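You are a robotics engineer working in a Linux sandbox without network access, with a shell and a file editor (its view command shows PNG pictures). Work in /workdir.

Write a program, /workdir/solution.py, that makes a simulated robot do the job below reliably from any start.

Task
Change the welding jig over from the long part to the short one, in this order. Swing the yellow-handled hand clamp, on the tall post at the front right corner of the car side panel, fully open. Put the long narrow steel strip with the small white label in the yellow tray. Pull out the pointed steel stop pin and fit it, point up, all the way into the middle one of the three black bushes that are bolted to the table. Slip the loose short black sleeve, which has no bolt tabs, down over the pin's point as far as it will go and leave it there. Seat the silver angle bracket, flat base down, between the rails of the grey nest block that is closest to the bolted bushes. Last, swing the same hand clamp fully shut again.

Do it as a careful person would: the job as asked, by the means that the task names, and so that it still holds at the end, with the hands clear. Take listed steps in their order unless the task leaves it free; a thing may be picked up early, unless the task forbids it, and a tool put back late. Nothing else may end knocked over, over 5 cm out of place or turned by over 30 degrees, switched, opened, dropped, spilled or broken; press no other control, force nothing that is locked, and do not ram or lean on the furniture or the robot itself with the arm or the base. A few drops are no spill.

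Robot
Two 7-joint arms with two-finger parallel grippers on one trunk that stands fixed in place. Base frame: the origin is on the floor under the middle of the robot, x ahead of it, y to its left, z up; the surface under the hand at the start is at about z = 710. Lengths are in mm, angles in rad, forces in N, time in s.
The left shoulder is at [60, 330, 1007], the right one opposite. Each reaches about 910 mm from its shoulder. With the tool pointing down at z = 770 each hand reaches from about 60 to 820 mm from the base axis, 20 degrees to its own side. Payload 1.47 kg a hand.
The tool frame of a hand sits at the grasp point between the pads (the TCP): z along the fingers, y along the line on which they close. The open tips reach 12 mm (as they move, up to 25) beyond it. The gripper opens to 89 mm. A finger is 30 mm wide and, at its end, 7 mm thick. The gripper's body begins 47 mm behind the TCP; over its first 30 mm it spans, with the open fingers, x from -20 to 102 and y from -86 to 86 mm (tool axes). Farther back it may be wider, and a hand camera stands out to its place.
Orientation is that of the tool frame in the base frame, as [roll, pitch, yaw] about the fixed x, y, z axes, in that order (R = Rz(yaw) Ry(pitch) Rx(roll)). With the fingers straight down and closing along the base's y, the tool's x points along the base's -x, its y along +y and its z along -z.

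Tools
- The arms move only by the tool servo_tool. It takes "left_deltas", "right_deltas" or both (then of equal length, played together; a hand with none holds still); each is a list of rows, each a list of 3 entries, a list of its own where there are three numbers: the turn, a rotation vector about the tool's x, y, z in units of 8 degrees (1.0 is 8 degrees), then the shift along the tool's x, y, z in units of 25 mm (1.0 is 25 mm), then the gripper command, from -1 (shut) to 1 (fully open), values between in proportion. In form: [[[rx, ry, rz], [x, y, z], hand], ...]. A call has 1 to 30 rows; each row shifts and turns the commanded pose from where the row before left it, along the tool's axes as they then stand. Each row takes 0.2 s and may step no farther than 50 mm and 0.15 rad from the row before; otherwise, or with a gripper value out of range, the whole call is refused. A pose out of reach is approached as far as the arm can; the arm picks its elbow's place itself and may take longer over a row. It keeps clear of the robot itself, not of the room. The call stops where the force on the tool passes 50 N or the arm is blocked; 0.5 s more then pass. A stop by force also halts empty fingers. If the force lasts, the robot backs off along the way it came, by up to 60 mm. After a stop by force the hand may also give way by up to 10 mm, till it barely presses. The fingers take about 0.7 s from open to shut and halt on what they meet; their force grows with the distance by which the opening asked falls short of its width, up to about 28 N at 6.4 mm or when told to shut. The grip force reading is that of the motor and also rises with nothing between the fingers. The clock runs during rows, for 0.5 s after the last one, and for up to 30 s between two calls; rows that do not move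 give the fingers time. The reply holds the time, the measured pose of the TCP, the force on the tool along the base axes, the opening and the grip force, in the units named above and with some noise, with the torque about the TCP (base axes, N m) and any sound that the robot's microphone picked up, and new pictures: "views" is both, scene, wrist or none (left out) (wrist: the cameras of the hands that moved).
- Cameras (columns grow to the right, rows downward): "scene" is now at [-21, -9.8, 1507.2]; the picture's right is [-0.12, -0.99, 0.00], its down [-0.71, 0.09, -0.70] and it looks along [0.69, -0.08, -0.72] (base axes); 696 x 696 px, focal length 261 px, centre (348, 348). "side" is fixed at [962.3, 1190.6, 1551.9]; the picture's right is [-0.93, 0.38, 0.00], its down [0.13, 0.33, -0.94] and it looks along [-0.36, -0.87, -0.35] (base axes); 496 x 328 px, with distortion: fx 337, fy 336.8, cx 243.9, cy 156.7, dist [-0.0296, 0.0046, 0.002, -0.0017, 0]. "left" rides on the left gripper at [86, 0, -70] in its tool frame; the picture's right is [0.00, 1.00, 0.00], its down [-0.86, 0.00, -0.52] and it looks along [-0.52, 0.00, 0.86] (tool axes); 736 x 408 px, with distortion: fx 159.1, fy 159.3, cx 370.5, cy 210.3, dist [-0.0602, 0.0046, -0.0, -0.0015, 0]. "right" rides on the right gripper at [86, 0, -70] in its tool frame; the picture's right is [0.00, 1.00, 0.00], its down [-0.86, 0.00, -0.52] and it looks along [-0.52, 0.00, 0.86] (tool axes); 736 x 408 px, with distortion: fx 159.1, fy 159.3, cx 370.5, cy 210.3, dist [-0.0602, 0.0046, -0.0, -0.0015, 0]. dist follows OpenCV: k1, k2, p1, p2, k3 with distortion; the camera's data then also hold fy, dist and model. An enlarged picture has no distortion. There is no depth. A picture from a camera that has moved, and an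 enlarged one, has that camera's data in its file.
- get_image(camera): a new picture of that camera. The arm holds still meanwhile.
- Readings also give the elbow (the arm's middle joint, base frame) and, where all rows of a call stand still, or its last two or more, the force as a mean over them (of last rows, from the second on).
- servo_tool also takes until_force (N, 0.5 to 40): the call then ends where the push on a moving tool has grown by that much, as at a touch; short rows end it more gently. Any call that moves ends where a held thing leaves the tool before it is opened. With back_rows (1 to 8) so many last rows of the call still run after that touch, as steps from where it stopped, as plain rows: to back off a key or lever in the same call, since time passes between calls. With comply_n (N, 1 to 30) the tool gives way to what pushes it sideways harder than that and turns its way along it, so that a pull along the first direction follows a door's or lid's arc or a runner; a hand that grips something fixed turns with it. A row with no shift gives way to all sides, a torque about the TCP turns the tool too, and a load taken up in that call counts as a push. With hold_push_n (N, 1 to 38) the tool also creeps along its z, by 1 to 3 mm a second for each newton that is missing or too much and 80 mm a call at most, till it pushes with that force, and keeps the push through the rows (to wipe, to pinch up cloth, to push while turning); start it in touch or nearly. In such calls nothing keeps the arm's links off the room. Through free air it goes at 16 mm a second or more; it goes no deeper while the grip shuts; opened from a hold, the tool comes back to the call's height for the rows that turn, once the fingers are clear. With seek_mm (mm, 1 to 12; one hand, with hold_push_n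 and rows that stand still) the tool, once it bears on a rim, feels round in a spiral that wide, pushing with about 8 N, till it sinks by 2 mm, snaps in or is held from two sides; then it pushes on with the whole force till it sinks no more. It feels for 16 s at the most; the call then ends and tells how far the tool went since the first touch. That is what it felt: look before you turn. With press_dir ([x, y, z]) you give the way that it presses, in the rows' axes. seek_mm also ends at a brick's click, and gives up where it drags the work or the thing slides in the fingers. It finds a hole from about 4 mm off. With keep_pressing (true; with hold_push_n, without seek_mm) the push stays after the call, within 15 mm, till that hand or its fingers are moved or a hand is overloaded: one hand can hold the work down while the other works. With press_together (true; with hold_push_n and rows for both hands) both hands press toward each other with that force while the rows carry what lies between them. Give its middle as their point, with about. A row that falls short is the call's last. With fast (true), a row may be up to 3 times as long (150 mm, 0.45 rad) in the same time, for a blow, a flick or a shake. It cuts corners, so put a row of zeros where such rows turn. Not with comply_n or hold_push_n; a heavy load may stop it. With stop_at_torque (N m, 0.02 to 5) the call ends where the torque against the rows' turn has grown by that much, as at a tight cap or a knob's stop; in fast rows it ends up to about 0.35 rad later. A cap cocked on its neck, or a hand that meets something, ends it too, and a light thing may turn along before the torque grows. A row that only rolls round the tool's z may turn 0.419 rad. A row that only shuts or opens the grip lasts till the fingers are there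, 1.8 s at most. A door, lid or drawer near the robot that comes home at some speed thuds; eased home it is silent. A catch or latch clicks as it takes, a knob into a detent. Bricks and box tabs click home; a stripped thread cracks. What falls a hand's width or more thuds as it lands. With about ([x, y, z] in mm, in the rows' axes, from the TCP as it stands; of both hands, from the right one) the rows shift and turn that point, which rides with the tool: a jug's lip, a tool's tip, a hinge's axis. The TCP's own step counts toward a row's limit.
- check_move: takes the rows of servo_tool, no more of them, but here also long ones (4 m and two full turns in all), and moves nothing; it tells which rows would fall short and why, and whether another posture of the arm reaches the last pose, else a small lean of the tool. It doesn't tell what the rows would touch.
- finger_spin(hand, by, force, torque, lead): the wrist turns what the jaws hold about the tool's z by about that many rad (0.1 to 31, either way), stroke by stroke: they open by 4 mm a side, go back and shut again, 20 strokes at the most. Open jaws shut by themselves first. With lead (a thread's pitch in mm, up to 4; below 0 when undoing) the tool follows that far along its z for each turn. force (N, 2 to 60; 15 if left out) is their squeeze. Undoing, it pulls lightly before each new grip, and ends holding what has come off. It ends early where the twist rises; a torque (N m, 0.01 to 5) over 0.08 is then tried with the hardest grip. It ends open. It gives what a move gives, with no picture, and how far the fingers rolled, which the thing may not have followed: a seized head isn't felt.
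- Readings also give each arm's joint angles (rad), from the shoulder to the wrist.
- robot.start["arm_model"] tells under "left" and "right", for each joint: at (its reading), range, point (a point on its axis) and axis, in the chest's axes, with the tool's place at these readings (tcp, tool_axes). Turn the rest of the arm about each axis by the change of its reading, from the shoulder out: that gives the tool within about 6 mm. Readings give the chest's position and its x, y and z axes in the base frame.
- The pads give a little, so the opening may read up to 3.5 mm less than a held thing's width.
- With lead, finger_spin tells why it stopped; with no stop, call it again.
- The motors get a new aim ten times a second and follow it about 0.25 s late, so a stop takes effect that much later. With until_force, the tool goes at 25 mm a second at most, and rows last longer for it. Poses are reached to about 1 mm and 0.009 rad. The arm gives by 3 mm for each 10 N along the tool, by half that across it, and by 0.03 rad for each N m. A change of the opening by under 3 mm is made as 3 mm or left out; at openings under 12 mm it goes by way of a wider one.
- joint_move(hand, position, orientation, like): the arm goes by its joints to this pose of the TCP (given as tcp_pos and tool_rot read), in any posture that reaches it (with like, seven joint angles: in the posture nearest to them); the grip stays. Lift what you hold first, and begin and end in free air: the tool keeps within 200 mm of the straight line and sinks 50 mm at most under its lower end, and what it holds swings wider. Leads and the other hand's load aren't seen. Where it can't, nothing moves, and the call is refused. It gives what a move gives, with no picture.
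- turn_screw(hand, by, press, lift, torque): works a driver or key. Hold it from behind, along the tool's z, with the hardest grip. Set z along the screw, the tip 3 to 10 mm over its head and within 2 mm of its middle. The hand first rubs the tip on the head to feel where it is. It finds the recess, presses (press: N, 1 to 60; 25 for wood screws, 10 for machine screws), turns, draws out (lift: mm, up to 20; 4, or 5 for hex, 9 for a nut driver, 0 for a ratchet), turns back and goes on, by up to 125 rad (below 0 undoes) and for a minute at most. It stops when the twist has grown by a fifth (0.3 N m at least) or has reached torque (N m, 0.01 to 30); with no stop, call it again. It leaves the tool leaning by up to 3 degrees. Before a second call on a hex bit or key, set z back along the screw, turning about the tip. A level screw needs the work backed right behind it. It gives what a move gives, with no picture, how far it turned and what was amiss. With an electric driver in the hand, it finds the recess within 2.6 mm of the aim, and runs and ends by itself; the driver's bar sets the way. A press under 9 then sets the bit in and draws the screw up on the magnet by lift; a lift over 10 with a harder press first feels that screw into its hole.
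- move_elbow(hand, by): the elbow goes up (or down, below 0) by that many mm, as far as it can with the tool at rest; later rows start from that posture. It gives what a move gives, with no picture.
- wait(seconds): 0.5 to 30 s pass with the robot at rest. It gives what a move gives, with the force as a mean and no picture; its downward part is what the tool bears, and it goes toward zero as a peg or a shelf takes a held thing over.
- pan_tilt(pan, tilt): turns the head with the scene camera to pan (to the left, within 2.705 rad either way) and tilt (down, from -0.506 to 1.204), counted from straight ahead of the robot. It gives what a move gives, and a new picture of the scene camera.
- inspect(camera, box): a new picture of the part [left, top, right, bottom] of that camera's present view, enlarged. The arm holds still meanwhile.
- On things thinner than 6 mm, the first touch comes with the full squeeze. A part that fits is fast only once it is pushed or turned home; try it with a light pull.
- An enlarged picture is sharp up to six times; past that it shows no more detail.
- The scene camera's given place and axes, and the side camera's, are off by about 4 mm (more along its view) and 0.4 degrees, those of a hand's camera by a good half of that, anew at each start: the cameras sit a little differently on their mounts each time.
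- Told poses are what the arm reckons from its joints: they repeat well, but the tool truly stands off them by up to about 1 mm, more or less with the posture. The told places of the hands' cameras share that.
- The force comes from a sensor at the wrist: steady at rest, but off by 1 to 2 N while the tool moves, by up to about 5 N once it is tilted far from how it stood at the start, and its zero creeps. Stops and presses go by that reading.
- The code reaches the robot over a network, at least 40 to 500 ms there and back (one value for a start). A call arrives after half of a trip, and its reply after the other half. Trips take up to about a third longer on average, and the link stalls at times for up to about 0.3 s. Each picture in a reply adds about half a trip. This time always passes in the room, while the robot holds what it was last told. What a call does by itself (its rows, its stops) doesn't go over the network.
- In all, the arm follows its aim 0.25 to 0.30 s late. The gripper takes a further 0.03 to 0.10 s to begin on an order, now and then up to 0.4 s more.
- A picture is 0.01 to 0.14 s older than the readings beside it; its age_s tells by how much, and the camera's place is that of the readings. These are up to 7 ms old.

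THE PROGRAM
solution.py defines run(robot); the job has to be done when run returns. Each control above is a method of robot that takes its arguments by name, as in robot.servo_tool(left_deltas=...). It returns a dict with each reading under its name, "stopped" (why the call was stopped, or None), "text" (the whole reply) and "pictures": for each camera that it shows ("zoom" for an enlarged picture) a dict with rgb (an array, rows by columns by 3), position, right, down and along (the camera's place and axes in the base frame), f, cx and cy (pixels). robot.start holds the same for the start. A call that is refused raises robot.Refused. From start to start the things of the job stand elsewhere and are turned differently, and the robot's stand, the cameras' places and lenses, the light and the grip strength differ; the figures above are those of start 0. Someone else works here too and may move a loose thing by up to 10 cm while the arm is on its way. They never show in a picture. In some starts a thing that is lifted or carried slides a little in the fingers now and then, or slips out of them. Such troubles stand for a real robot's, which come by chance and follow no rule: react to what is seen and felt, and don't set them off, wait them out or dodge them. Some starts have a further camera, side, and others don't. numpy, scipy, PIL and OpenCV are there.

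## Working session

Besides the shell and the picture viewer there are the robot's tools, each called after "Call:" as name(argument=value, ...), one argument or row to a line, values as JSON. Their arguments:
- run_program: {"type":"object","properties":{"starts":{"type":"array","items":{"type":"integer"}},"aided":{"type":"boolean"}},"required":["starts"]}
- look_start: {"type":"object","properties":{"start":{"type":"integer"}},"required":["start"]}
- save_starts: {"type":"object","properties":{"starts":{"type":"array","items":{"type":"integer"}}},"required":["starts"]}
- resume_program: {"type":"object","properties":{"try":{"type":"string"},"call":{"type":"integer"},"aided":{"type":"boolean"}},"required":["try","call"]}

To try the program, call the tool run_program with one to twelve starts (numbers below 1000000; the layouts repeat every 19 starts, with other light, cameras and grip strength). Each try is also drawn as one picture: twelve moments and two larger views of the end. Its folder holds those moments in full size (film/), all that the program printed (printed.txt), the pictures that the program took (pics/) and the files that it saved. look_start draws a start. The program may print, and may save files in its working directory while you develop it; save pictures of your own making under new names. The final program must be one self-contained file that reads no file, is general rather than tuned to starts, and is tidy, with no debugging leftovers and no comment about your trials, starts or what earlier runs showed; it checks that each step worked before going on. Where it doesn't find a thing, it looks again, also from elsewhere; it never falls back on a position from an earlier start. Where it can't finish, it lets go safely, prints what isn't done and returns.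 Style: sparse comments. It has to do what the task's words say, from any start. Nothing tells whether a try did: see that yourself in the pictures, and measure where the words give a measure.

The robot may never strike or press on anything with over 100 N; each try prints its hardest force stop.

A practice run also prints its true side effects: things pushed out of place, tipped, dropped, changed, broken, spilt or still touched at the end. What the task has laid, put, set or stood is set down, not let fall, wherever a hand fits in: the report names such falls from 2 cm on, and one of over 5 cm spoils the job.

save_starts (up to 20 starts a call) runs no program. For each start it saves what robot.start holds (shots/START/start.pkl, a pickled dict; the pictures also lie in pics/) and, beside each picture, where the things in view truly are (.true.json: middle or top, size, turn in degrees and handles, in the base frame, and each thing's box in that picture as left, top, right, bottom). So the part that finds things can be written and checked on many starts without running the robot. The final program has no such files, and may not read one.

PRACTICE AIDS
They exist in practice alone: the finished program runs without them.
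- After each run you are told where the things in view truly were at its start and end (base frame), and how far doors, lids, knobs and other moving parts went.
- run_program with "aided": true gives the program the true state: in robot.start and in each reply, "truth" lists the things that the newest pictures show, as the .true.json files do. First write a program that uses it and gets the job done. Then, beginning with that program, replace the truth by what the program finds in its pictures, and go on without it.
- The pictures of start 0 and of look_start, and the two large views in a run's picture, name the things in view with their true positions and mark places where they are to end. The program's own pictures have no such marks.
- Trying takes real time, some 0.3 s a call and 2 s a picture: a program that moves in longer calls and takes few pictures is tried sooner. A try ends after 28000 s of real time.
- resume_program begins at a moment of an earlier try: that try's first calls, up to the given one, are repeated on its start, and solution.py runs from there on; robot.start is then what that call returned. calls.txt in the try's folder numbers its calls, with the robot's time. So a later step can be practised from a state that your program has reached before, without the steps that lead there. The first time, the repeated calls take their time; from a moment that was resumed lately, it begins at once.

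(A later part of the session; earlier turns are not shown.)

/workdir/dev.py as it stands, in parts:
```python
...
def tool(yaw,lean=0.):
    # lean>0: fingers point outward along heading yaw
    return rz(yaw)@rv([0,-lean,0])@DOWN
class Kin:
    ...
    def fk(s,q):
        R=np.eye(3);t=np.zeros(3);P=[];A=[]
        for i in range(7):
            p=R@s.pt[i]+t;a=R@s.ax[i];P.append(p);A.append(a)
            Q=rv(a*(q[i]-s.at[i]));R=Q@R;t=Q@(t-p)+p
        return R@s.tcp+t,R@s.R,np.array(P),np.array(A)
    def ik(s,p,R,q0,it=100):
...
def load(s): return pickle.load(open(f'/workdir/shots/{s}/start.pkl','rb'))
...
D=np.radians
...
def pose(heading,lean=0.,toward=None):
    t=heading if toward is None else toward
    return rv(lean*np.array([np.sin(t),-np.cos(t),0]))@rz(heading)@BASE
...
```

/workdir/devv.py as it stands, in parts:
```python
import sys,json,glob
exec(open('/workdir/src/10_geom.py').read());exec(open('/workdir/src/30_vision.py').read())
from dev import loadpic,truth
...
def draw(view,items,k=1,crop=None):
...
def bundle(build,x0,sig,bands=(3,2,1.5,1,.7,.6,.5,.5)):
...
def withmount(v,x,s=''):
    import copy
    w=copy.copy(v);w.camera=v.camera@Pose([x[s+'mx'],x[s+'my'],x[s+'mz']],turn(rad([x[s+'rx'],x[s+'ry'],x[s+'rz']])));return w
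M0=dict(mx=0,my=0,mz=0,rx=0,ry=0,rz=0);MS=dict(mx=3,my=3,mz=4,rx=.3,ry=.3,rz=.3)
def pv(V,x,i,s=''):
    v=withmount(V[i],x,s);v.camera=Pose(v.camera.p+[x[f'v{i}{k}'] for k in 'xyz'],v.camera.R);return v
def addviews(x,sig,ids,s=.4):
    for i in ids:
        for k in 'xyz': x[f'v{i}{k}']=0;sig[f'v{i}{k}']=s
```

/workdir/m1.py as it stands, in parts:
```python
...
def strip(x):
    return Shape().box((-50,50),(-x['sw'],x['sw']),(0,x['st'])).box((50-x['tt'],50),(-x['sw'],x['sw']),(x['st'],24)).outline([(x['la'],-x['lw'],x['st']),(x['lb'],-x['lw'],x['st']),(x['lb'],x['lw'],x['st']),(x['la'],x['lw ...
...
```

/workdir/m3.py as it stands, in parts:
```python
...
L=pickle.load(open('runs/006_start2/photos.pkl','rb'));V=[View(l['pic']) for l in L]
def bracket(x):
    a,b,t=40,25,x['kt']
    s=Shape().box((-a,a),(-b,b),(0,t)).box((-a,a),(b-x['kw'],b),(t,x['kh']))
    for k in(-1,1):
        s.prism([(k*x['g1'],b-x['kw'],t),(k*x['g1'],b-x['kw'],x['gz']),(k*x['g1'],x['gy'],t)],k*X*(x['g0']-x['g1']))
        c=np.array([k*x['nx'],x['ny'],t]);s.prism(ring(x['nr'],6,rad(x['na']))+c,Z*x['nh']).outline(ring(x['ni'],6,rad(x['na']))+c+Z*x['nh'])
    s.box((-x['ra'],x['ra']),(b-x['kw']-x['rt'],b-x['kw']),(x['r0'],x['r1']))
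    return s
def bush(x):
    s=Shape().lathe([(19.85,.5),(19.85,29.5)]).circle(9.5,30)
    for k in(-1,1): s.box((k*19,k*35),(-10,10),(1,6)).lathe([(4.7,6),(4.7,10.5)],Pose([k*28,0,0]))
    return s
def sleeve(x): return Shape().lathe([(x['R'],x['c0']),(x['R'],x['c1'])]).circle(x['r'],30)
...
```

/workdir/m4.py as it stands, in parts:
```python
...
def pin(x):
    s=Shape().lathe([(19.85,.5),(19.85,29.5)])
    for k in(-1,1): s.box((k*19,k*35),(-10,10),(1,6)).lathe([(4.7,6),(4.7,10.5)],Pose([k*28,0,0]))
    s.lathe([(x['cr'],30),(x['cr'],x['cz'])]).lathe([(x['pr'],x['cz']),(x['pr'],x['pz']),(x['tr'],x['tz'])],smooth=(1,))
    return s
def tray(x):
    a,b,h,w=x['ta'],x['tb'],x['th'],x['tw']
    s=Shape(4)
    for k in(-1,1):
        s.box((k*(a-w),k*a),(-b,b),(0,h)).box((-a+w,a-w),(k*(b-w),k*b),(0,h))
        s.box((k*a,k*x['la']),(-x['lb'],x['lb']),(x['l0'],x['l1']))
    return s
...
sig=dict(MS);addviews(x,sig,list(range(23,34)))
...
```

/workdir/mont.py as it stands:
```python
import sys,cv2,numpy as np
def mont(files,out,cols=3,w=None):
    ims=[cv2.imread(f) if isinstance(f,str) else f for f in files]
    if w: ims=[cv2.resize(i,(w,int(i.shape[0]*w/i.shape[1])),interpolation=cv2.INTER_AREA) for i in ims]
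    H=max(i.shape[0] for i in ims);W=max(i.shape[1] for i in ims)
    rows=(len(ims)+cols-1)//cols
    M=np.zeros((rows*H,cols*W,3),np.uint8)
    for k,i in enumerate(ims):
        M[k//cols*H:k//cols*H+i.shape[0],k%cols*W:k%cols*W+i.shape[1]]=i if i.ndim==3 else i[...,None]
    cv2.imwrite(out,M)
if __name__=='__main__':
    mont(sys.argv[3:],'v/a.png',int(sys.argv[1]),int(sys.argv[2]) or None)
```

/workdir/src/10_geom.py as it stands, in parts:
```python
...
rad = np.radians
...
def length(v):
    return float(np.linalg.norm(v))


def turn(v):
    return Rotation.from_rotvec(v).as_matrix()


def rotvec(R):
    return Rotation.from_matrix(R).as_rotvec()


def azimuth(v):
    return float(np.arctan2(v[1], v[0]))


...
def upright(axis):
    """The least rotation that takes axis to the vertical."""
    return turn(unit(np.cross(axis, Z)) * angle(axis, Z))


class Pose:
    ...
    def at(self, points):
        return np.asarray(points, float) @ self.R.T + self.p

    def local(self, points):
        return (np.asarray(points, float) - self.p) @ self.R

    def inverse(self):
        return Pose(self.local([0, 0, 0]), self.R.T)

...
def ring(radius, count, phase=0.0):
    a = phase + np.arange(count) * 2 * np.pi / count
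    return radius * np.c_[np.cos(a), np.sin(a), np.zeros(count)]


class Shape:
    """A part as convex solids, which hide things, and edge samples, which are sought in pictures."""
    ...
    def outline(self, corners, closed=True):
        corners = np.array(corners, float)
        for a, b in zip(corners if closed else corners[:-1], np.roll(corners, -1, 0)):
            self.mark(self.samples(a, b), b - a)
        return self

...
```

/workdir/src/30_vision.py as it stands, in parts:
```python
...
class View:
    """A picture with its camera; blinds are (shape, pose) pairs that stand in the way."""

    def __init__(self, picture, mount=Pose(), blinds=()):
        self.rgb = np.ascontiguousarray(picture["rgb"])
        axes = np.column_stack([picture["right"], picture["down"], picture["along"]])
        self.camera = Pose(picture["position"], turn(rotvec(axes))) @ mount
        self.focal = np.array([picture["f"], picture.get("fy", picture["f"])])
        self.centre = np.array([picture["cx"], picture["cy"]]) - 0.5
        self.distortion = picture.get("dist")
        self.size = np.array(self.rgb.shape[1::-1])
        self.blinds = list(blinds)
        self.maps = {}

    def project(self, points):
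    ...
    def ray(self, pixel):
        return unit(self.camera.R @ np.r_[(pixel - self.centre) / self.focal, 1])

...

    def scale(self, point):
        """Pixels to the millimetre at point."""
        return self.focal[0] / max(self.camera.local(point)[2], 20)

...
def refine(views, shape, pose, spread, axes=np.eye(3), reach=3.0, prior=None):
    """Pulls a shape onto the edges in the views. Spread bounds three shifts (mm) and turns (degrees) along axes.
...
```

View /workdir/v/a.png

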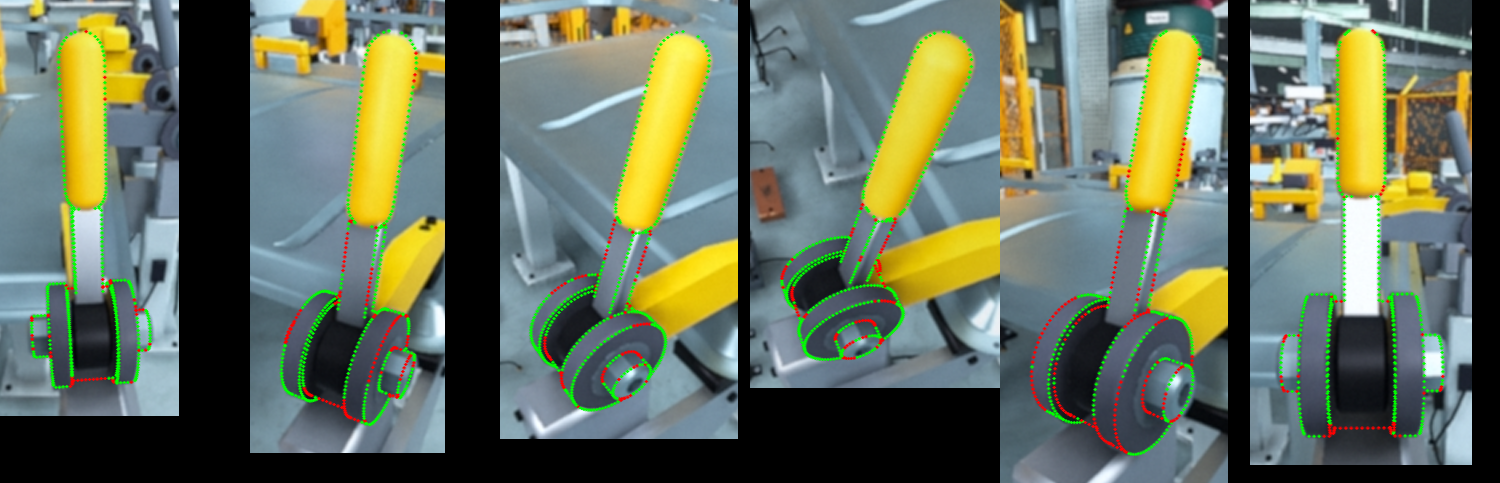

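```bash
cd /workdir; cat > t1.py <<'E'
import pickle,numpy as np,cv2
from mont import mont
L=pickle.load(open('runs/006_start2/photos.pkl','rb'))
def g(i,sl):
    a=L[i]['pic']['rgb'][...,::-1][sl]
    a=(255*(a/255.)**.5).astype(np.uint8)
    return cv2.resize(a,None,fx=2.4,fy=2.4,interpolation=cv2.INTER_CUBIC)
mont([g(21,np.s_[140:,:260]),g(34,np.s_[140:,476:])],'v/a.png',2)
print(L[0]['pic'].keys(), L[0]['pic']['cx'],L[0]['pic']['cy'],L[0]['pic']['f'])
for i in (0,21,22,34):
    l=L[i];p=l['pic'];print(l['R'].T@(np.array(p['position'])-l['p']),l['R'].T@p['along'],p['cx'],p['cy'],p['f'])
E
python3 t1.py
```

```text
dict_keys(['position', 'right', 'down', 'along', 'f', 'cx', 'cy', 'age_s', 'rgb']) 366.8 102.5 377.4
[ 85.47343223  -0.17848863 -70.89993318] [-5.16843384e-01  4.29307191e-04  8.56199896e-01] 366.8 102.5 377.4
[ 8.53722374e+01  2.79066025e-02 -7.10277432e+01] [-5.16722602e-01 -3.20645748e-04  8.56194265e-01] 366.8 102.5 377.4
[ 85.27716754  -0.29150304 -69.95669891] [-5.16834760e-01  5.53350595e-04  8.56056321e-01] 366.8 102.5 377.4
[ 87.07873126   0.66234732 -69.8533883 ] [-5.17826047e-01  7.33771865e-04  8.55535462e-01] 366.8 102.5 377.4
```

View /workdir/v/a.png

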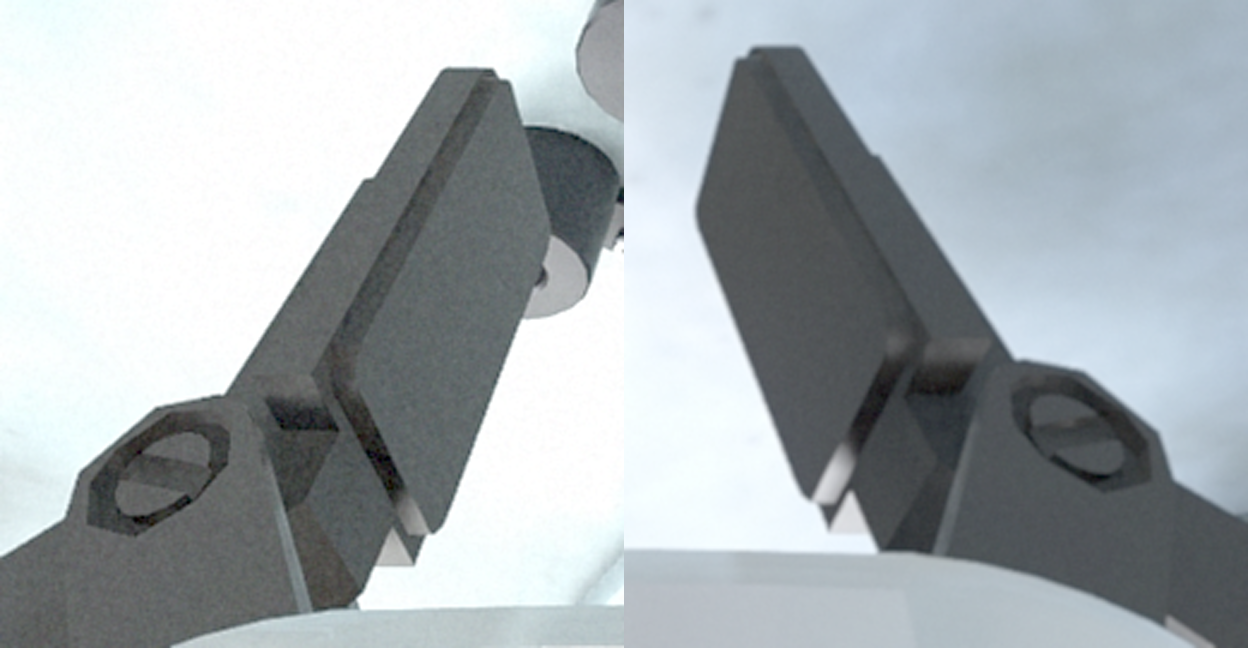

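```bash
cd /workdir; cat > m6.py <<'E'
from devv import *
import pickle
L=pickle.load(open('runs/006_start2/photos.pkl','rb'));V=[View(l['pic']) for l in L]
st=pickle.load(open('shots/2/start.pkl','rb'))
T=Pose(st['right_tcp_pos'],Rotation.from_euler('xyz',st['right_tool_rot']).as_matrix())
NOM=T.inverse()@View(st['pictures']['right']).camera;print(NOM.p,NOM.R)
a=np.radians(31.13)
NOM=Pose([86,0,-70],np.array([[0,1,0],[-np.cos(a),0,-np.sin(a)],[-np.sin(a),0,np.cos(a)]]).T)
m4=json.load(open('m4.json'))
v=withmount(V[34],m4);tool=V[34].camera@NOM.inverse()
def back(u,w,axis,val):
    px=np.array([476+(u-624)/2.4,140+w/2.4])-.3
    o=tool.local(v.camera.p);d=tool.R.T@v.ray(px);return o+d*(val-o[axis])/d[axis]
for n,u,w,ax,val in (('A',802,47,0,15),('B',750,48,0,15),('C',737,60,1,44.35),('D',695,210,1,44.35),('E',798,492,1,44.35),('F',870,154,0,15),('G',880,156,0,15),('H',1012,358,0,15),('pn',888,340,1,44.35),('I',1060,368,0,15)):
    print(n,back(u,w,ax,val).round(2))
E
python3 m6.py
```

```text
[ 85.16  -0.45 -69.97] [[ 0.   -0.86 -0.52]
 [ 1.    0.    0.  ]
 [ 0.   -0.52  0.86]]
A [15.   52.29  9.47]
B [15.   46.03  9.29]
C [13.99 44.35  8.3 ]
D [-12.17  44.35   8.34]
E [-13.75  44.35 -26.16]
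F [15.   52.26 -7.52]
G [15.   53.16 -7.8 ]
H [ 15.    53.24 -29.84]
pn [ 14.21  44.35 -27.72]
I [ 15.    56.61 -30.7 ]
```

```bash
cd /workdir; cat > m6.py <<'E'
from devv import *
import pickle
L=pickle.load(open('runs/006_start2/photos.pkl','rb'));V=[View(l['pic']) for l in L]
a=np.radians(31.13)
NOM=Pose([86,0,-70],np.array([[0,1,0],[-np.cos(a),0,-np.sin(a)],[-np.sin(a),0,np.cos(a)]]).T)
m4=json.load(open('m4.json'));m3=json.load(open('m3.json'))
def fingers(x):
    s=Shape(1.0)
    for k in(-1,1):
        m=np.array([1,k,1]);w=44.35
        for a,b in (((15,47,x['z1']),(15,51.5,x['z1'])),((15,x['y1'],8),(15,x['y2'],-6.5)),((15,x['y3'],-9),(15,x['y4'],-28)),
                    ((12,w,x['z2']),(-10.5,w,x['z3'])),((x['x1'],w,5),(x['x2'],w,-24))):
            s.outline([np.array(a)*m,np.array(b)*m],closed=False)
    return s
def build(x):
    F=fingers(x)
    return [(withmount(V[i],x,s),F,V[i].camera@NOM.inverse()) for i,s in((0,'l'),(21,'l'),(22,'r'),(34,'r'))]
x=dict(z1=9.4,y1=52.3,y2=52.3,y3=53.2,y4=53.2,z2=8.5,z3=8.5,x1=-13,x2=-13.7);sig={}
for s,m in(('l',m3),('r',m4)):
    for k in M0: x[s+k]=m[k];sig[s+k]=(.2 if k[0]=='m' else .05) if s=='r' else MS[k]
x=bundle(build,x,sig,(2,1.5,1,.7,.5,.4,.3,.3))
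print({k:round(m3[k],2) for k in M0},{k:round(m4[k],2) for k in M0})
o=build(x)
mont([draw(o[i][0],[o[i][1:]],1.7,30) for i in (0,3)],'v/a.png',1)
E
python3 m6.py
```

```text
z1=9.69(0.35) y1=52.49(0.17) y2=52.53(0.17) y3=53.38(0.17) y4=53.47(0.16) z2=8.85(0.24) z3=8.76(0.24) x1=-13.52(0.24) x2=-13.49(0.23) lmx=-0.63(0.31) lmy=1.51(0.39) lmz=-2.68(0.26) lrx=0.36(0.19) lry=0.01(0.12) lrz=-0.10(0.07) rmx=0.05(0.10) rmy=2.87(0.20) rmz=-3.25(0.20) rrx=-0.21(0.05) rry=-0.11(0.04) rrz=-0.01(0.03)
support [0.94, 0.98, 0.98, 0.96]
{'mx': -0.71, 'my': 1.92, 'mz': -2.82, 'rx': 0.48, 'ry': 0.1, 'rz': -0.25} {'mx': -0.05, 'my': 2.87, 'mz': -3.24, 'rx': -0.21, 'ry': -0.09, 'rz': 0.04}
```

View /workdir/v/a.png

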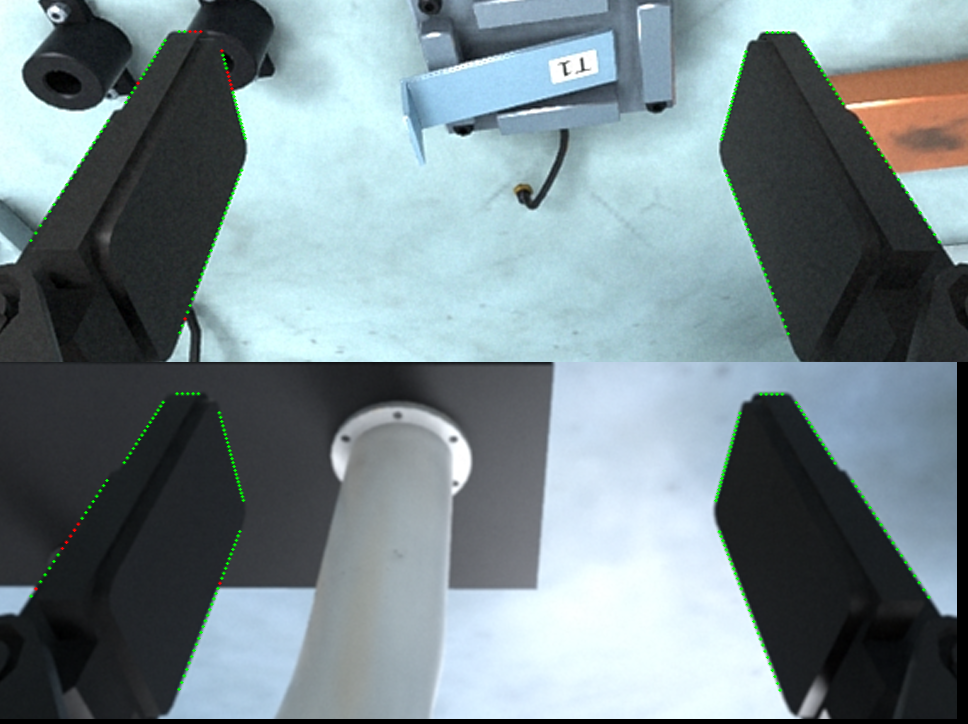

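```bash
cd /workdir; cat > t1.py <<'E'
from dev import *
s=load(2)
print(s.keys())
for h in('left','right'):
    m=s['arm_model'][h]
    for k in m: print(k,np.array(m[k]).round(2).tolist())
    K=Kin(s,h);sg=1 if h=='left' else -1
    for p,hd in(((300,sg*600,1000),sg*90),((550,sg*330,780),0),((550,sg*330,780),90),((550,sg*330,780),-90),((340,sg*330,780),0),((400,0,780),-sg*45)):
        q,e=K.ik(np.array(p,float),pose(D(hd)),[0,.5,0,1.8,0,.8,0]);x,R,P,A=K.fk(q);print(p,hd,q,round(e,1),'elbow',P[3],'wrist',(P[5]-x)@R)
print(s['text'][:1500])
E
python3 t1.py
```

```text
dict_keys(['stopped', 'text', 't', 'left_tcp_pos', 'left_tool_rot', 'left_wrist_force', 'left_ft_torque', 'left_opening', 'left_grip_force', 'left_joint angles', 'left_elbow', 'right_tcp_pos', 'right_tool_rot', 'right_wrist_force', 'right_ft_torque', 'right_opening', 'right_grip_force', 'right_joint angles', 'right_elbow', 'chest position', 'chest axes', 'head pan, tilt', 'pictures', 'arm_model'])
at [1.52, -0.9, -0.57, 1.69, -0.54, 2.18, -2.34]
range [[-3.05, 3.05], [-2.02, 2.06], [-3.05, 3.05], [-0.05, 3.16], [-3.05, 3.05], [-1.66, 3.11], [-3.05, 3.05]]
point [[60.0, 330.0, 0.0], [60.0, 330.0, 0.0], [48.3, 558.3, 183.3], [78.0, 532.2, 217.7], [274.4, 385.3, 469.1], [274.4, 385.3, 469.1], [327.0, 330.5, 372.2]]
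axis [[0.0, 0.0, -1.0], [1.0, 0.05, 0.0], [0.04, -0.78, -0.63], [0.82, 0.38, -0.42], [-0.57, 0.59, -0.58], [0.72, 0.69, 0.0], [-0.0, -0.0, 1.0]]Traceback (most recent call last):
  File "/workdir/t1.py", line 6, in <module>
    for k in m: print(k,np.array(m[k]).round(2).tolist())
                        ~~~~~~~~~~~~~~~~~~~~^^^
numpy._core._exceptions._UFuncOutputCastingError: Cannot cast ufunc 'multiply' output from dtype('float64') to dtype('bool') with casting rule 'same_kind'
```

```bash
cd /workdir; sed -i "s/for k in m: print(k,np.array(m\[k\]).round(2).tolist())/print({k:m[k] for k in m if k not in('point','axis','at','range')})/" t1.py; python3 t1.py
```

```text
dict_keys(['stopped', 'text', 't', 'left_tcp_pos', 'left_tool_rot', 'left_wrist_force', 'left_ft_torque', 'left_opening', 'left_grip_force', 'left_joint angles', 'left_elbow', 'right_tcp_pos', 'right_tool_rot', 'right_wrist_force', 'right_ft_torque', 'right_opening', 'right_grip_force', 'right_joint angles', 'right_elbow', 'chest position', 'chest axes', 'head pan, tilt', 'pictures', 'arm_model'])
{'slides': [False, False, False, False, False, False, False], 'tcp': [327.0, 330.5, 222.4], 'tool_axes': [[-1.0, -0.0008, -0.0001], [-0.0008, 1.0, 0.0001], [0.0001, 0.0001, -1.0]]}
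(300, 600, 1000) 90 [-0.39 -0.42 -0.39  2.32 -0.17  1.22  0.88] 0.0 elbow [ -18.1   319.74 1293.9 ] wrist [ -48.44  -58.51 -246.7 ]
(550, 330, 780) 0 [ 0.    0.36  0.    2.16 -0.    0.61  0.  ] 0.0 elbow [ 213.19  330.16 1261.9 ] wrist [ -75.97   -0.06 -246.7 ]
(550, 330, 780) 90 [ 0.28  0.38 -0.28  2.16  0.17  0.62  1.45] 0.0 elbow [ 213.09  301.51 1260.34] wrist [  -9.39  -75.36 -246.7 ]
(550, 330, 780) -90 [-0.28  0.38  0.28  2.16 -0.18  0.62 -1.45] 0.0 elbow [ 213.1   358.82 1260.34] wrist [  -9.53   75.38 -246.7 ]
(340, 330, 780) 0 [ 0.   -0.21  0.    2.92 -0.    0.44  0.  ] 0.0 elbow [  48.79  330.23 1304.26] wrist [ -75.97   -0.08 -246.7 ]
(400, 0, 780) -45 [ 0.46  0.34  0.31  2.22 -0.18  0.6   0.12] 0.0 elbow [ 182.89  252.05 1266.32] wrist [ -75.45   -8.87 -246.7 ]
{'slides': [False, False, False, False, False, False, False], 'tcp': [327.3, -330.6, 222.5], 'tool_axes': [[-1.0, 0.0014, -0.0011], [0.0014, 1.0, -0.002], [0.0011, -0.002, -1.0]]}
(300, -600, 1000) -90 [-0.39 -0.42 -0.39  2.32 -0.17  1.22  0.88] 0.0 elbow [ -17.79 -319.4  1294.02] wrist [ -48.53   58.55 -246.8 ]
(550, -330, 780) 0 [-0.    0.36 -0.    2.16 -0.    0.61 -0.  ] 0.0 elbow [ 213.19 -329.84 1261.93] wrist [ -76.04    0.   -246.8 ]
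(550, -330, 780) 90 [-0.28  0.38  0.28  2.16 -0.17  0.62 -1.45] 0.0 elbow [ 213.06 -358.47 1260.39] wrist [  -9.43  -75.48 -246.8 ]
(550, -330, 780) -90 [ 0.28  0.38 -0.28  2.16  0.17  0.62  1.45] 0.0 elbow [ 213.09 -301.22 1260.4 ] wrist [  -9.43   75.48 -246.8 ]
(340, -330, 780) 0 [-0.   -0.21 -0.    2.92 -0.    0.44 -0.  ] 0.0 elbow [  48.8  -329.78 1304.29] wrist [ -76.04   -0.01 -246.8 ]
(400, 0, 780) 45 [ 0.45  0.34  0.31  2.22 -0.18  0.6   0.12] 0.0 elbow [ 182.74 -251.79 1266.46] wrist [ -75.52    8.82 -246.8 ]
t: 0.0
left_tcp_pos: [327.2, 330.5, 1229.4]
left_tool_rot: [-3.141, 0.0, 3.141]
left_wrist_force: [0.0, 0.0, 0.0]
left_ft_torque: [0.0, 0.0, 0.0]
left_opening: 88.8
left_grip_force: 0.0
left_joint angles: [1.52, -0.895, -0.571, 1.693, -0.541, 2.183, -2.335]
left_elbow: [78.0, 532.1, 1224.9]
right_tcp_pos: [327.2, -330.7, 1229.5]
right_tool_rot: [-3.14, 0.002, 3.14]
right_wrist_force: [0.0, 0.0, 0.0]
right_ft_torque: [0.0, 0.0, 0.0]
right_opening: 88.8
right_grip_force: 0.1
right_joint angles: [1.054, -0.702, -0.497, 1.73, -0.353, 2.025, -2.639]
right_elbow: [6.2, -476.2, 1260.9]
chest position: [-0.2, 0.2, 1006.8]
chest axes: [[1.0, 0.0, 0.0], [0.0, 1.0, 0.0], [0.0, 0.0, 1.0]]
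head pan, tilt: [0.035, 0.77]
```

```bash
cd /workdir; cat > t1.py <<'E'
from devv import *
import pickle
L=pickle.load(open('runs/006_start2/photos.pkl','rb'))
for i,l in enumerate(L):
    if i in(0,1,12,13,17,21) or i>21:
        d=np.array(l['pic']['position'])-(l['p']+l['R']@[86,0,-70]);print(i,l['hand'],l['name'],d.round(2),(l['R'].T@d).round(2))
for s in range(0,19,3):
    st=pickle.load(open(f'shots/{s}/start.pkl','rb'))
    for h in('left','right'):
        T=Pose(st[h+'_tcp_pos'],Rotation.from_euler('xyz',st[h+'_tool_rot']).as_matrix())
        print(s,h,T.p,(np.array(st['pictures'][h]['position'])-T.at([86,0,-70])).round(2),np.array(st['pictures'][h]['position']))
E
python3 t1.py; cat runs/006_start2/solution.py | head -40
```

```text
0 left fingers [ 0.49 -0.27  0.9 ] [-0.53 -0.18 -0.9 ]
1 left bracket [ 0.29 -0.07  1.1 ] [-0.29 -0.02 -1.1 ]
12 left sleeve [ 0.08 -0.35  0.96] [-0.55 -0.17 -0.85]
13 left bush [ 0.13 -0.42  0.97] [-0.41 -0.17 -0.97]
17 left nest [ 0.45 -0.52  1.16] [-0.65  0.21 -1.16]
21 left fingers [ 0.39 -0.49  1.03] [-0.63  0.03 -1.03]
22 right fingers [ 0.66 -0.41 -0.04] [-0.72 -0.29  0.04]
23 right pin [ 0.57 -0.18 -0.2 ] [-0.59 -0.08  0.2 ]
24 right pin [ 0.76 -0.04 -0.17] [-0.38  0.6   0.32]
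25 right pin [1.28 0.23 0.07] [ 0.44  1.22 -0.08]
26 right pin [ 1.22 -0.28 -0.07] [ 0.81  0.92 -0.22]
27 right pin [ 1.33 -0.7   0.07] [ 1.34 -0.69 -0.07]
28 right pin [ 0.97 -0.89 -0.37] [ 0.79 -1.11  0.11]
29 right pin [ 0.73 -0.81 -0.03] [-0.14 -1.08  0.02]
30 right tray [ 0.68 -0.62 -0.43] [-0.12 -0.91  0.43]
31 right tray [ 0.87 -0.87 -0.13] [ 1.22 -0.11  0.13]
32 right tray [ 1.22 -0.28 -0.33] [0.76 1.   0.33]
33 right tray [ 0.91 -0.16 -0.1 ] [-0.7   0.59  0.1 ]
34 right fingers [ 1.08 -0.66 -0.14] [1.08 0.66 0.15]
35 right clamp [ 1.2  -0.61  0.41] [0.62 0.61 1.11]
36 right clamp [ 1.07 -0.17  0.34] [0.48 0.68 0.78]
37 right clamp [ 1.17 -0.35  0.48] [0.53 1.19 0.14]
38 right clamp [ 1.16 -0.25  0.36] [ 0.36  1.19 -0.08]
39 right clamp [ 0.99 -0.11  0.62] [0.49 0.72 0.78]
40 right clamp [ 1.1  -0.49  0.47] [0.18 0.58 1.14]
0 left [ 326.7  329.9 1228.8] [0.66 0.21 1.13] [ 241.5  330.5 1300.1]
0 right [ 327.  -329.9 1229.4] [0.5  0.71 0.4 ] [ 241.5 -329.1 1299.8]
3 left [ 327.3  330.2 1229.3] [ 0.4  -0.18  0.7 ] [ 241.7  330.2 1300. ]
3 right [ 327.1 -330.3 1229.3] [-0.6   0.89  0.5 ] [ 240.5 -329.4 1299.8]
6 left [ 327.   330.1 1229.5] [0.2  0.35 1.  ] [ 241.2  330.6 1300.5]
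6 right [ 327.  -330.1 1229.4] [-0.9  -0.49  0.3 ] [ 240.1 -330.5 1299.7]
9 left [ 327.   330.  1229.7] [ 0.2  -0.14  1.2 ] [ 241.2  329.8 1300.9]
9 right [ 327.5 -329.9 1229.3] [ 0.7  -1.31  0.3 ] [ 242.2 -331.1 1299.6]
12 left [ 327.   330.4 1229.2] [0.2  0.46 0.9 ] [ 241.2  330.7 1300.1]
12 right [ 327.  -329.9 1229.1] [0.56 0.96 0.33] [ 241.7 -329.1 1299.6]
15 left [ 327.1  330.1 1229.7] [0.14 0.24 1.17] [ 241.1  330.5 1300.7]
15 right [ 326.7 -329.6 1229.9] [-0.96  0.07  0.27] [ 239.6 -329.8 1300. ]
18 left [ 327.4  330.6 1229.8] [0.44 0.13 0.77] [ 241.7  330.7 1300.4]
18 right [ 327.  -330.4 1229.1] [ 0.7  -0.85  0.6 ] [ 241.7 -331.  1299.7]
import sys; sys.path.insert(0,'/workdir')
from dev import *
def run(robot):
    L=Arm(robot,'left');R=Arm(robot,'right');up=np.array([0,0,1.])
    T={t['name']:t for t in robot.start['truth']}
    log=[]
    def shot(a,name,X,k):
        a.upd(robot.wait(seconds=.5))
        z=zoom(a,X,k) if X is not None else robot.inspect(camera=a.h,box=[228,170,512,328])['pictures']['zoom']
        log.append(dict(name=name,hand=a.h,pic=z,p=a.p,R=a.R,open=a.open,truth={t['name']:t for t in a.o.get('truth',[])}))
    def orbit(a,name,X,heads,k,d=75,leans=(0,)):
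        X=np.array(X,float)
        for i,h in enumerate(heads):
            Q=pose(D(h),D(leans[i%len(leans)]));p=X-Q[:,2]*d;p[2]=max(p[2],X[2]+62)
            a.move(p,Q);shot(a,name,X,k)
    L.move([420,330,900],pose(D(170)));shot(L,'fingers',None,0)
    orbit(L,'bracket',T['gusset bracket']['centre'],(170,125,80,35,-10,-55,-100,-145),4.2,60,(0,-15))
    orbit(L,'sleeve',T['spare bush']['centre'],(-140,-50,40,130),6,60,(0,-15))
    orbit(L,'bush',np.array(T['middle pin bush']['top'])+up*20,(130,40,-50,-140),5,60)
    orbit(L,'nest',T['right bracket nest']['top'],(-135,-45,45,135),3,90)
    L.move([400,400,950],pose(D(0)));shot(L,'fingers',None,0)
    R.move([450,-400,900],pose(D(170)));shot(R,'fingers',None,0)
    orbit(R,'pin',np.array(T['locating pin']['centre'])+up*5,(170,125,80,35,-55,-100,-145),4.5,70,(0,-20))
    orbit(R,'tray',T['pin tray']['centre'],(-140,-50,40,130),1.8,130)
    R.move([400,-400,1100],pose(0));shot(R,'fingers',None,0)
    piv=np.array(T['front right hand clamp']['pivot']);c=piv+[25,2,85]
    for h,l,d in [(0,80,200),(30,80,170),(60,75,170),(75,60,170),(40,100,150),(5,105,150)]:
        Q=pose(D(h),D(l));R.move(c-Q[:,2]*d,Q);shot(R,'clamp',c,1.9)
    pickle.dump(log,open('photos.pkl','wb'))
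```

```bash
cd /workdir; cat > m7.py <<'E'
from devv import *
import pickle
L=pickle.load(open('runs/006_start2/photos.pkl','rb'));V=[View(l['pic']) for l in L]
a=np.radians(31.13)
NOM=Pose([86,0,-70],np.array([[0,1,0],[-np.cos(a),0,-np.sin(a)],[-np.sin(a),0,np.cos(a)]]).T)
for v,l in zip(V,L): v.camera=Pose(l['p'],l['R'])@NOM
src=open('m4.py').read();exec(src[src.index('def pin'):src.index('def build')])
src=open('m6.py').read();exec(src[src.index('def fingers'):src.index('def build')])
src=open('m3.py').read();exec(src[src.index('def bracket'):src.index('def build')])
def build(x):
    out=[];P=pin(x);T=tray(x);F=fingers(x);K=bracket(x)
    for i in range(23,30): out.append((pv(V,x,i,'r'),P,Pose([530,-280,710])))
    for i in range(30,34): out.append((pv(V,x,i,'r'),T,Pose([x['tx'],x['ty'],710],turn(rad(x['tyaw'])*Z))))
    out+=[(withmount(V[i],x,s),F,V[i].camera@NOM.inverse()) for i,s in((0,'l'),(21,'l'),(22,'r'),(34,'r'))]
    for i in (1,2,5): out.append((pv(V,x,i,'l'),K,Pose([x['kx'],x['ky'],710],turn(rad(x['kyaw'])*Z))))
    out.append((pv(V,x,13,'l'),bush(x),Pose([530,100,710])))
    out.append((pv(V,x,12,'l'),sleeve(x),Pose([x['sx'],x['sy'],710])))
    return out
m4=json.load(open('m4.json'));m3=json.load(open('m3.json'))
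x={k:v for m in(m3,m4) for k,v in m.items() if k[0]!='v' and k not in M0}
x.update(z1=9.7,y1=52.5,y2=52.5,y3=53.4,y4=53.4,z2=8.8,z3=8.8,x1=-13.5,x2=-13.5);sig={}
for s,m in(('l',m3),('r',m4)):
    for k in M0: x[s+k]=m[k];sig[s+k]=MS[k]
addviews(x,sig,list(range(23,34))+[1,2,5,12,13],.25)
x=bundle(build,x,sig,(2,1.5,1,.7,.5,.4,.4))
E
python3 m7.py | fold -w 220
```

```text
kt=1.68(0.10) kw=1.76(0.06) kh=35.23(0.10) g1=41.04(0.05) g0=38.85(0.04) gz=31.04(0.22) gy=-12.02(0.28) nx=20.45(0.03) ny=-3.03(0.08) nr=7.75(0.03) ni=3.99(0.04) nh=4.99(0.10) na=-15.66(0.40) ra=25.20(0.08) rt=0.09(0.09)
 r0=13.01(0.33) r1=20.45(0.12) kx=401.83(0.20) ky=362.28(0.17) kyaw=-118.31(0.08) R=20.16(0.07) c0=-0.57(0.19) c1=28.91(0.11) r=9.69(0.08) sx=386.45(0.35) sy=126.37(0.38) cr=13.04(0.03) cz=36.39(0.07) pr=8.95(0.02) pz=64
.20(0.17) tr=2.98(0.03) tz=80.69(0.08) ta=69.11(0.08) tb=99.70(0.11) th=36.20(0.17) tw=2.95(0.05) la=75.99(0.11) lb=79.90(0.20) l0=28.40(2.99) l1=36.00(0.23) tx=330.90(0.13) ty=-234.10(0.13) tyaw=165.56(0.05) z1=9.83(0.1
8) y1=52.56(0.11) y2=52.60(0.11) y3=53.46(0.11) y4=53.56(0.11) z2=8.89(0.15) z3=8.76(0.16) x1=-13.44(0.16) x2=-13.36(0.17) lmx=-0.73(0.20) lmy=1.04(0.20) lmz=-2.57(0.15) lrx=0.13(0.08) lry=0.04(0.08) lrz=-0.14(0.05) rmx=
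-0.09(0.10) rmy=2.92(0.17) rmz=-3.35(0.12) rrx=-0.12(0.05) rry=-0.04(0.04) rrz=-0.02(0.03) v23x=-0.46(0.11) v23y=0.37(0.05) v23z=0.07(0.17) v24x=-0.14(0.08) v24y=0.03(0.11) v24z=-0.19(0.13) v25x=0.23(0.04) v25y=0.43(0.10
) v25z=-0.13(0.15) v26x=-0.34(0.11) v26y=0.28(0.08) v26z=0.04(0.13) v27x=0.07(0.07) v27y=0.18(0.09) v27z=-0.01(0.16) v28x=0.04(0.05) v28y=0.07(0.12) v28z=0.02(0.13) v29x=-0.18(0.09) v29y=0.23(0.07) v29z=-0.04(0.16) v30x=
0.11(0.15) v30y=0.05(0.16) v30z=-0.08(0.16) v31x=-0.20(0.15) v31y=0.08(0.16) v31z=0.16(0.16) v32x=-0.17(0.15) v32y=-0.04(0.16) v32z=-0.03(0.16) v33x=0.26(0.15) v33y=-0.09(0.16) v33z=0.21(0.16) v1x=-0.10(0.15) v1y=-0.42(0
.16) v1z=0.20(0.14) v2x=-0.04(0.15) v2y=0.11(0.15) v2z=0.09(0.14) v5x=0.14(0.15) v5y=0.32(0.15) v5z=-0.09(0.14) v12x=0.01(0.25) v12y=-0.01(0.25) v12z=0.01(0.25) v13x=0.31(0.11) v13y=-0.20(0.12) v13z=-0.28(0.16)
support [0.85, 0.83, 0.85, 0.84, 0.83, 0.83, 0.75, 0.91, 0.93, 0.94, 0.92, 0.94, 0.98, 0.99, 0.97, 0.71, 0.77, 0.77, 0.82, 0.93]
```

```bash
cd /workdir; python3 - <<'E'
s=open('src/30_vision.py').read()
s=s.replace('''    def __init__(self, picture, mount=Pose(), blinds=()):
        self.rgb = np.ascontiguousarray(picture["rgb"])
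        axes = np.column_stack([picture["right"], picture["down"], picture["along"]])
        self.camera = Pose(picture["position"], turn(rotvec(axes))) @ mount
''','''    def __init__(self, picture, camera=None, blinds=()):
        self.rgb = np.ascontiguousarray(picture["rgb"])
        axes = np.column_stack([picture["right"], picture["down"], picture["along"]])
        self.camera = camera or Pose(picture["position"], turn(rotvec(axes)))
''')
s=s.replace('''    def scale(self, point):''','''    def box(self, point, radius):
        """The part of the picture that holds a ball around point."""
        pixels = self.project(point + ring(radius, 12) @ (self.camera.R @ upright(self.camera.local(point)).T).T)
        low, high = np.clip(pixels.min(0), 0, self.size - 40), np.clip(pixels.max(0), 40, self.size)
        return [int(v) for v in (*low, *np.maximum(high, low + 40))]

    def scale(self, point):''')
open('src/30_vision.py','w').write(s)
E
cat > src/40_arm.py <<'E'
# ---------------------------------------------------------------- arms

class Trouble(Exception):
    """Something did not go as planned; the step may be tried again."""


def tool_axes(heading, tilt=(0, 0, 0)):
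    """Fingers down with the camera toward heading, then tilted by a rotation vector."""
    return turn(tilt) @ turn(heading * Z) @ np.diag([1.0, -1.0, -1.0])


def leaning(heading, lean):
    """As tool_axes, with the fingers swung toward heading."""
    return tool_axes(heading, lean * np.array([np.sin(heading), -np.cos(heading), 0]))


class Arm:
    def __init__(self, robot, side):
        self.robot, self.side, start = robot, side, robot.start
        self.shoulder = np.add(start["chest position"], start["arm_model"][side]["point"][0])
        self.read(start)
        self.aim, self.width = self.pose, OPEN
        self.lens = start["pictures"][side]
        self.mount = self.pose.inverse() @ View(self.lens).camera
        outward = np.sign(self.shoulder[1])
        self.home = Pose(self.shoulder + [290, outward * 290, 0], tool_axes(outward * rad(80)))

    def read(self, reply):
        axes = Rotation.from_euler("xyz", reply[self.side + "_tool_rot"]).as_matrix()
        self.pose = Pose(reply[self.side + "_tcp_pos"], axes)
        self.opening = reply[self.side + "_opening"]
        self.force = np.array(reply[self.side + "_wrist_force"])
        self.reply = reply

    def rows(self, poses):
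        steps = [a.inverse() @ b for a, b in zip([self.aim, *poses], poses)]
        rows = [[list(rotvec(s.R) / rad(8)), list(s.p / 25), 2 * self.width / OPEN - 1] for s in steps]
        return {self.side + "_deltas": rows}

    def play(self, poses, **options):
        """Runs through the poses; gives the reason if it was stopped."""
        for first in range(0, len(poses), 30):
            part = poses[first:first + 30]
            reply = self.robot.servo_tool(**self.rows(part), **options)
            self.read(reply)
            self.aim = self.pose if reply["stopped"] else part[-1]
            if reply["stopped"]:
                return reply["stopped"]
        return None

    def split(self, pose):
        """A pose as position, tilt and a heading within half a turn of the way the arm points."""
        level = upright(-pose.R[:, 2])
        bearing = azimuth(pose.p - self.shoulder)
        heading = bearing + (azimuth(level @ pose.R[:, 0]) - bearing + np.pi) % (2 * np.pi) - np.pi
        return np.r_[pose.p, -rotvec(level), heading]

    def line(self, start, goal, step=45):
        a, b = self.split(start), self.split(goal)
        turning = length(b[3:6] - a[3:6]) + abs(b[6] - a[6])
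        count = int(max(length(b[:3] - a[:3]) / step, turning / 0.14)) + 1
        return [Pose(s[:3], tool_axes(s[6], s[3:6])) for s in np.linspace(a, b, count + 1)[1:]]

    def move(self, *goals, step=45):
        """Goes through free air, and makes sure of having arrived."""
        poses = [p for a, b in zip([self.aim, *goals], goals) for p in self.line(a, b, step)]
        stopped = self.play(poses + poses[-1:])
        if not stopped and not self.near(goals[-1], 1.5):
            self.aim = self.pose
            stopped = self.play(self.line(self.aim, goals[-1], step) + poses[-1:])
        if stopped or not self.near(goals[-1], 4):
            self.aim = self.pose
            raise Trouble(f"the {self.side} hand did not get there ({stopped or 'out of reach'})")

    def near(self, goal, tolerance):
        return length(goal.p - self.pose.p) < tolerance and length(rotvec(goal.R @ self.pose.R.T)) < tolerance / 100

    def feel(self, goal, force, step):
        """Goes straight toward goal; tells whether something was met."""
        return bool(self.play(self.line(self.aim, goal, step), until_force=force))

    def grip(self, width):
        self.width = width
        self.play([self.aim])

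    def unwind(self):
        """Goes home by the joints, into the posture that leaves the most room."""
        rotation = Rotation.from_matrix(self.home.R).as_euler("xyz")
        self.read(self.robot.joint_move(hand=self.side, position=list(self.home.p), orientation=list(rotation),
                                        like=[-0.8, 0.1, 0, 2.2, 0, 0.9, 0.6]))
        self.aim = self.pose

    def look(self, point, radius):
        camera = self.pose @ self.mount
        reply = self.robot.inspect(camera=self.side, box=View(self.lens, camera).box(point, radius))
        return View(reply["pictures"]["zoom"], camera, [(fingers(self.opening), self.pose)])

    def calibrate(self):
        """Finds how the camera really sits, from the outline of the open fingers."""
        view = self.look(self.pose.p, 68)
        view.blinds = []
        seen, support = refine([view], FINGER_EDGES, self.pose, [3, 3, 3, 0.4, 0.4, 0.4], self.pose.R, reach=4)
        self.mount = seen.inverse() @ view.camera
        return support > 0.6
E
cat > src/20_models.py <<'E'
# ---------------------------------------------------------------- the hand and the parts

OPEN = 88.7
TABLE = 710.0


def finger_reach(opening):
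    return float(np.interp(opening, [0, 22, 44, 58, OPEN], [24.5, 25.3, 23.6, 21.5, 12]))


def fingers(opening):
    """What the hand hides from its own camera."""
    shape, tip, inner = Shape(200), finger_reach(opening) - 2, opening / 2
    for side in (-1, 1):
        shape.box((-14, 15), (side * inner, side * (inner + 9.5)), (tip - 45, tip))
        shape.box((-17, 17), (side * min(inner, 22), side * (inner + 30)), (-60, tip - 38))
    return shape.box((-36, 36), (-45, 45), (-75, -49))


def finger_edges():
    shape = Shape(1.0)
    lines = [((15, 47, 9.8), (15, 51.5, 9.8)), ((15, 52.6, 8), (15, 52.6, -6.5)), ((15, 53.5, -9), (15, 53.5, -28)),
             ((12, 44.35, 8.85), (-10.5, 44.35, 8.8)), ((-13.4, 44.35, 5), (-13.4, 44.35, -24))]
    for line in lines:
        shape.outline(line, closed=False).outline(np.multiply(line, [1, -1, 1]), closed=False)
    return shape


FINGER_EDGES = finger_edges()
E
cat > build.py <<'E'
import sys,glob
src='\n\n'.join(open(f).read().strip('\n')+'\n' for f in sorted(glob.glob('/workdir/src/*.py')))
for extra in sys.argv[1:]: src+='\n\n'+open(extra).read()
open('/workdir/solution.py','w').write(src)
compile(src,'solution.py','exec');print(len(src.split('\n')),'lines')
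E
cat > x_survey.py <<'E'
import pickle
def run(robot):
    arms=[Arm(robot,s) for s in('left','right')];out={'truth':robot.start.get('truth')}
    for a in arms:
        a.unwind();print(a.side,a.pose.p,a.reply[a.side+'_joint angles'],a.reply['t'])
        a.read(robot.wait(seconds=.5));m=a.mount
        ok=a.calibrate();d=m.inverse()@a.mount;print(ok,d.p.round(2),np.degrees(rotvec(d.R)).round(2),a.mount.p.round(2))
    r=robot.pan_tilt(pan=0,tilt=.8);head=View(r['pictures']['scene']);out['head']=r['pictures']['scene'];out['truth2']=r.get('truth')
    out['tiles']=[]
    for c,rr in [((450,-300,710),290),((450,100,710),290),((450,500,710),290),((740,-60,1250),260)]:
        b=head.box(np.array(c,float),rr);z=robot.inspect(camera='scene',box=b)['pictures']['zoom'];print(b,z['rgb'].shape,z['f']);out['tiles'].append(z)
    pickle.dump(out,open('survey.pkl','wb'))
    a=arms[1]
    print(robot.check_move(**a.rows([Pose([600,-300,1200],leaning(0,1.4)),Pose([850,-71,1317],leaning(0,1.4)),Pose([950,-71,1317],leaning(0,1.4))])))
    print(robot.check_move(**a.rows([Pose([600,-300,1200],leaning(0,1.4))])))
E
python3 build.py x_survey.py
```

```text
473 lines
```

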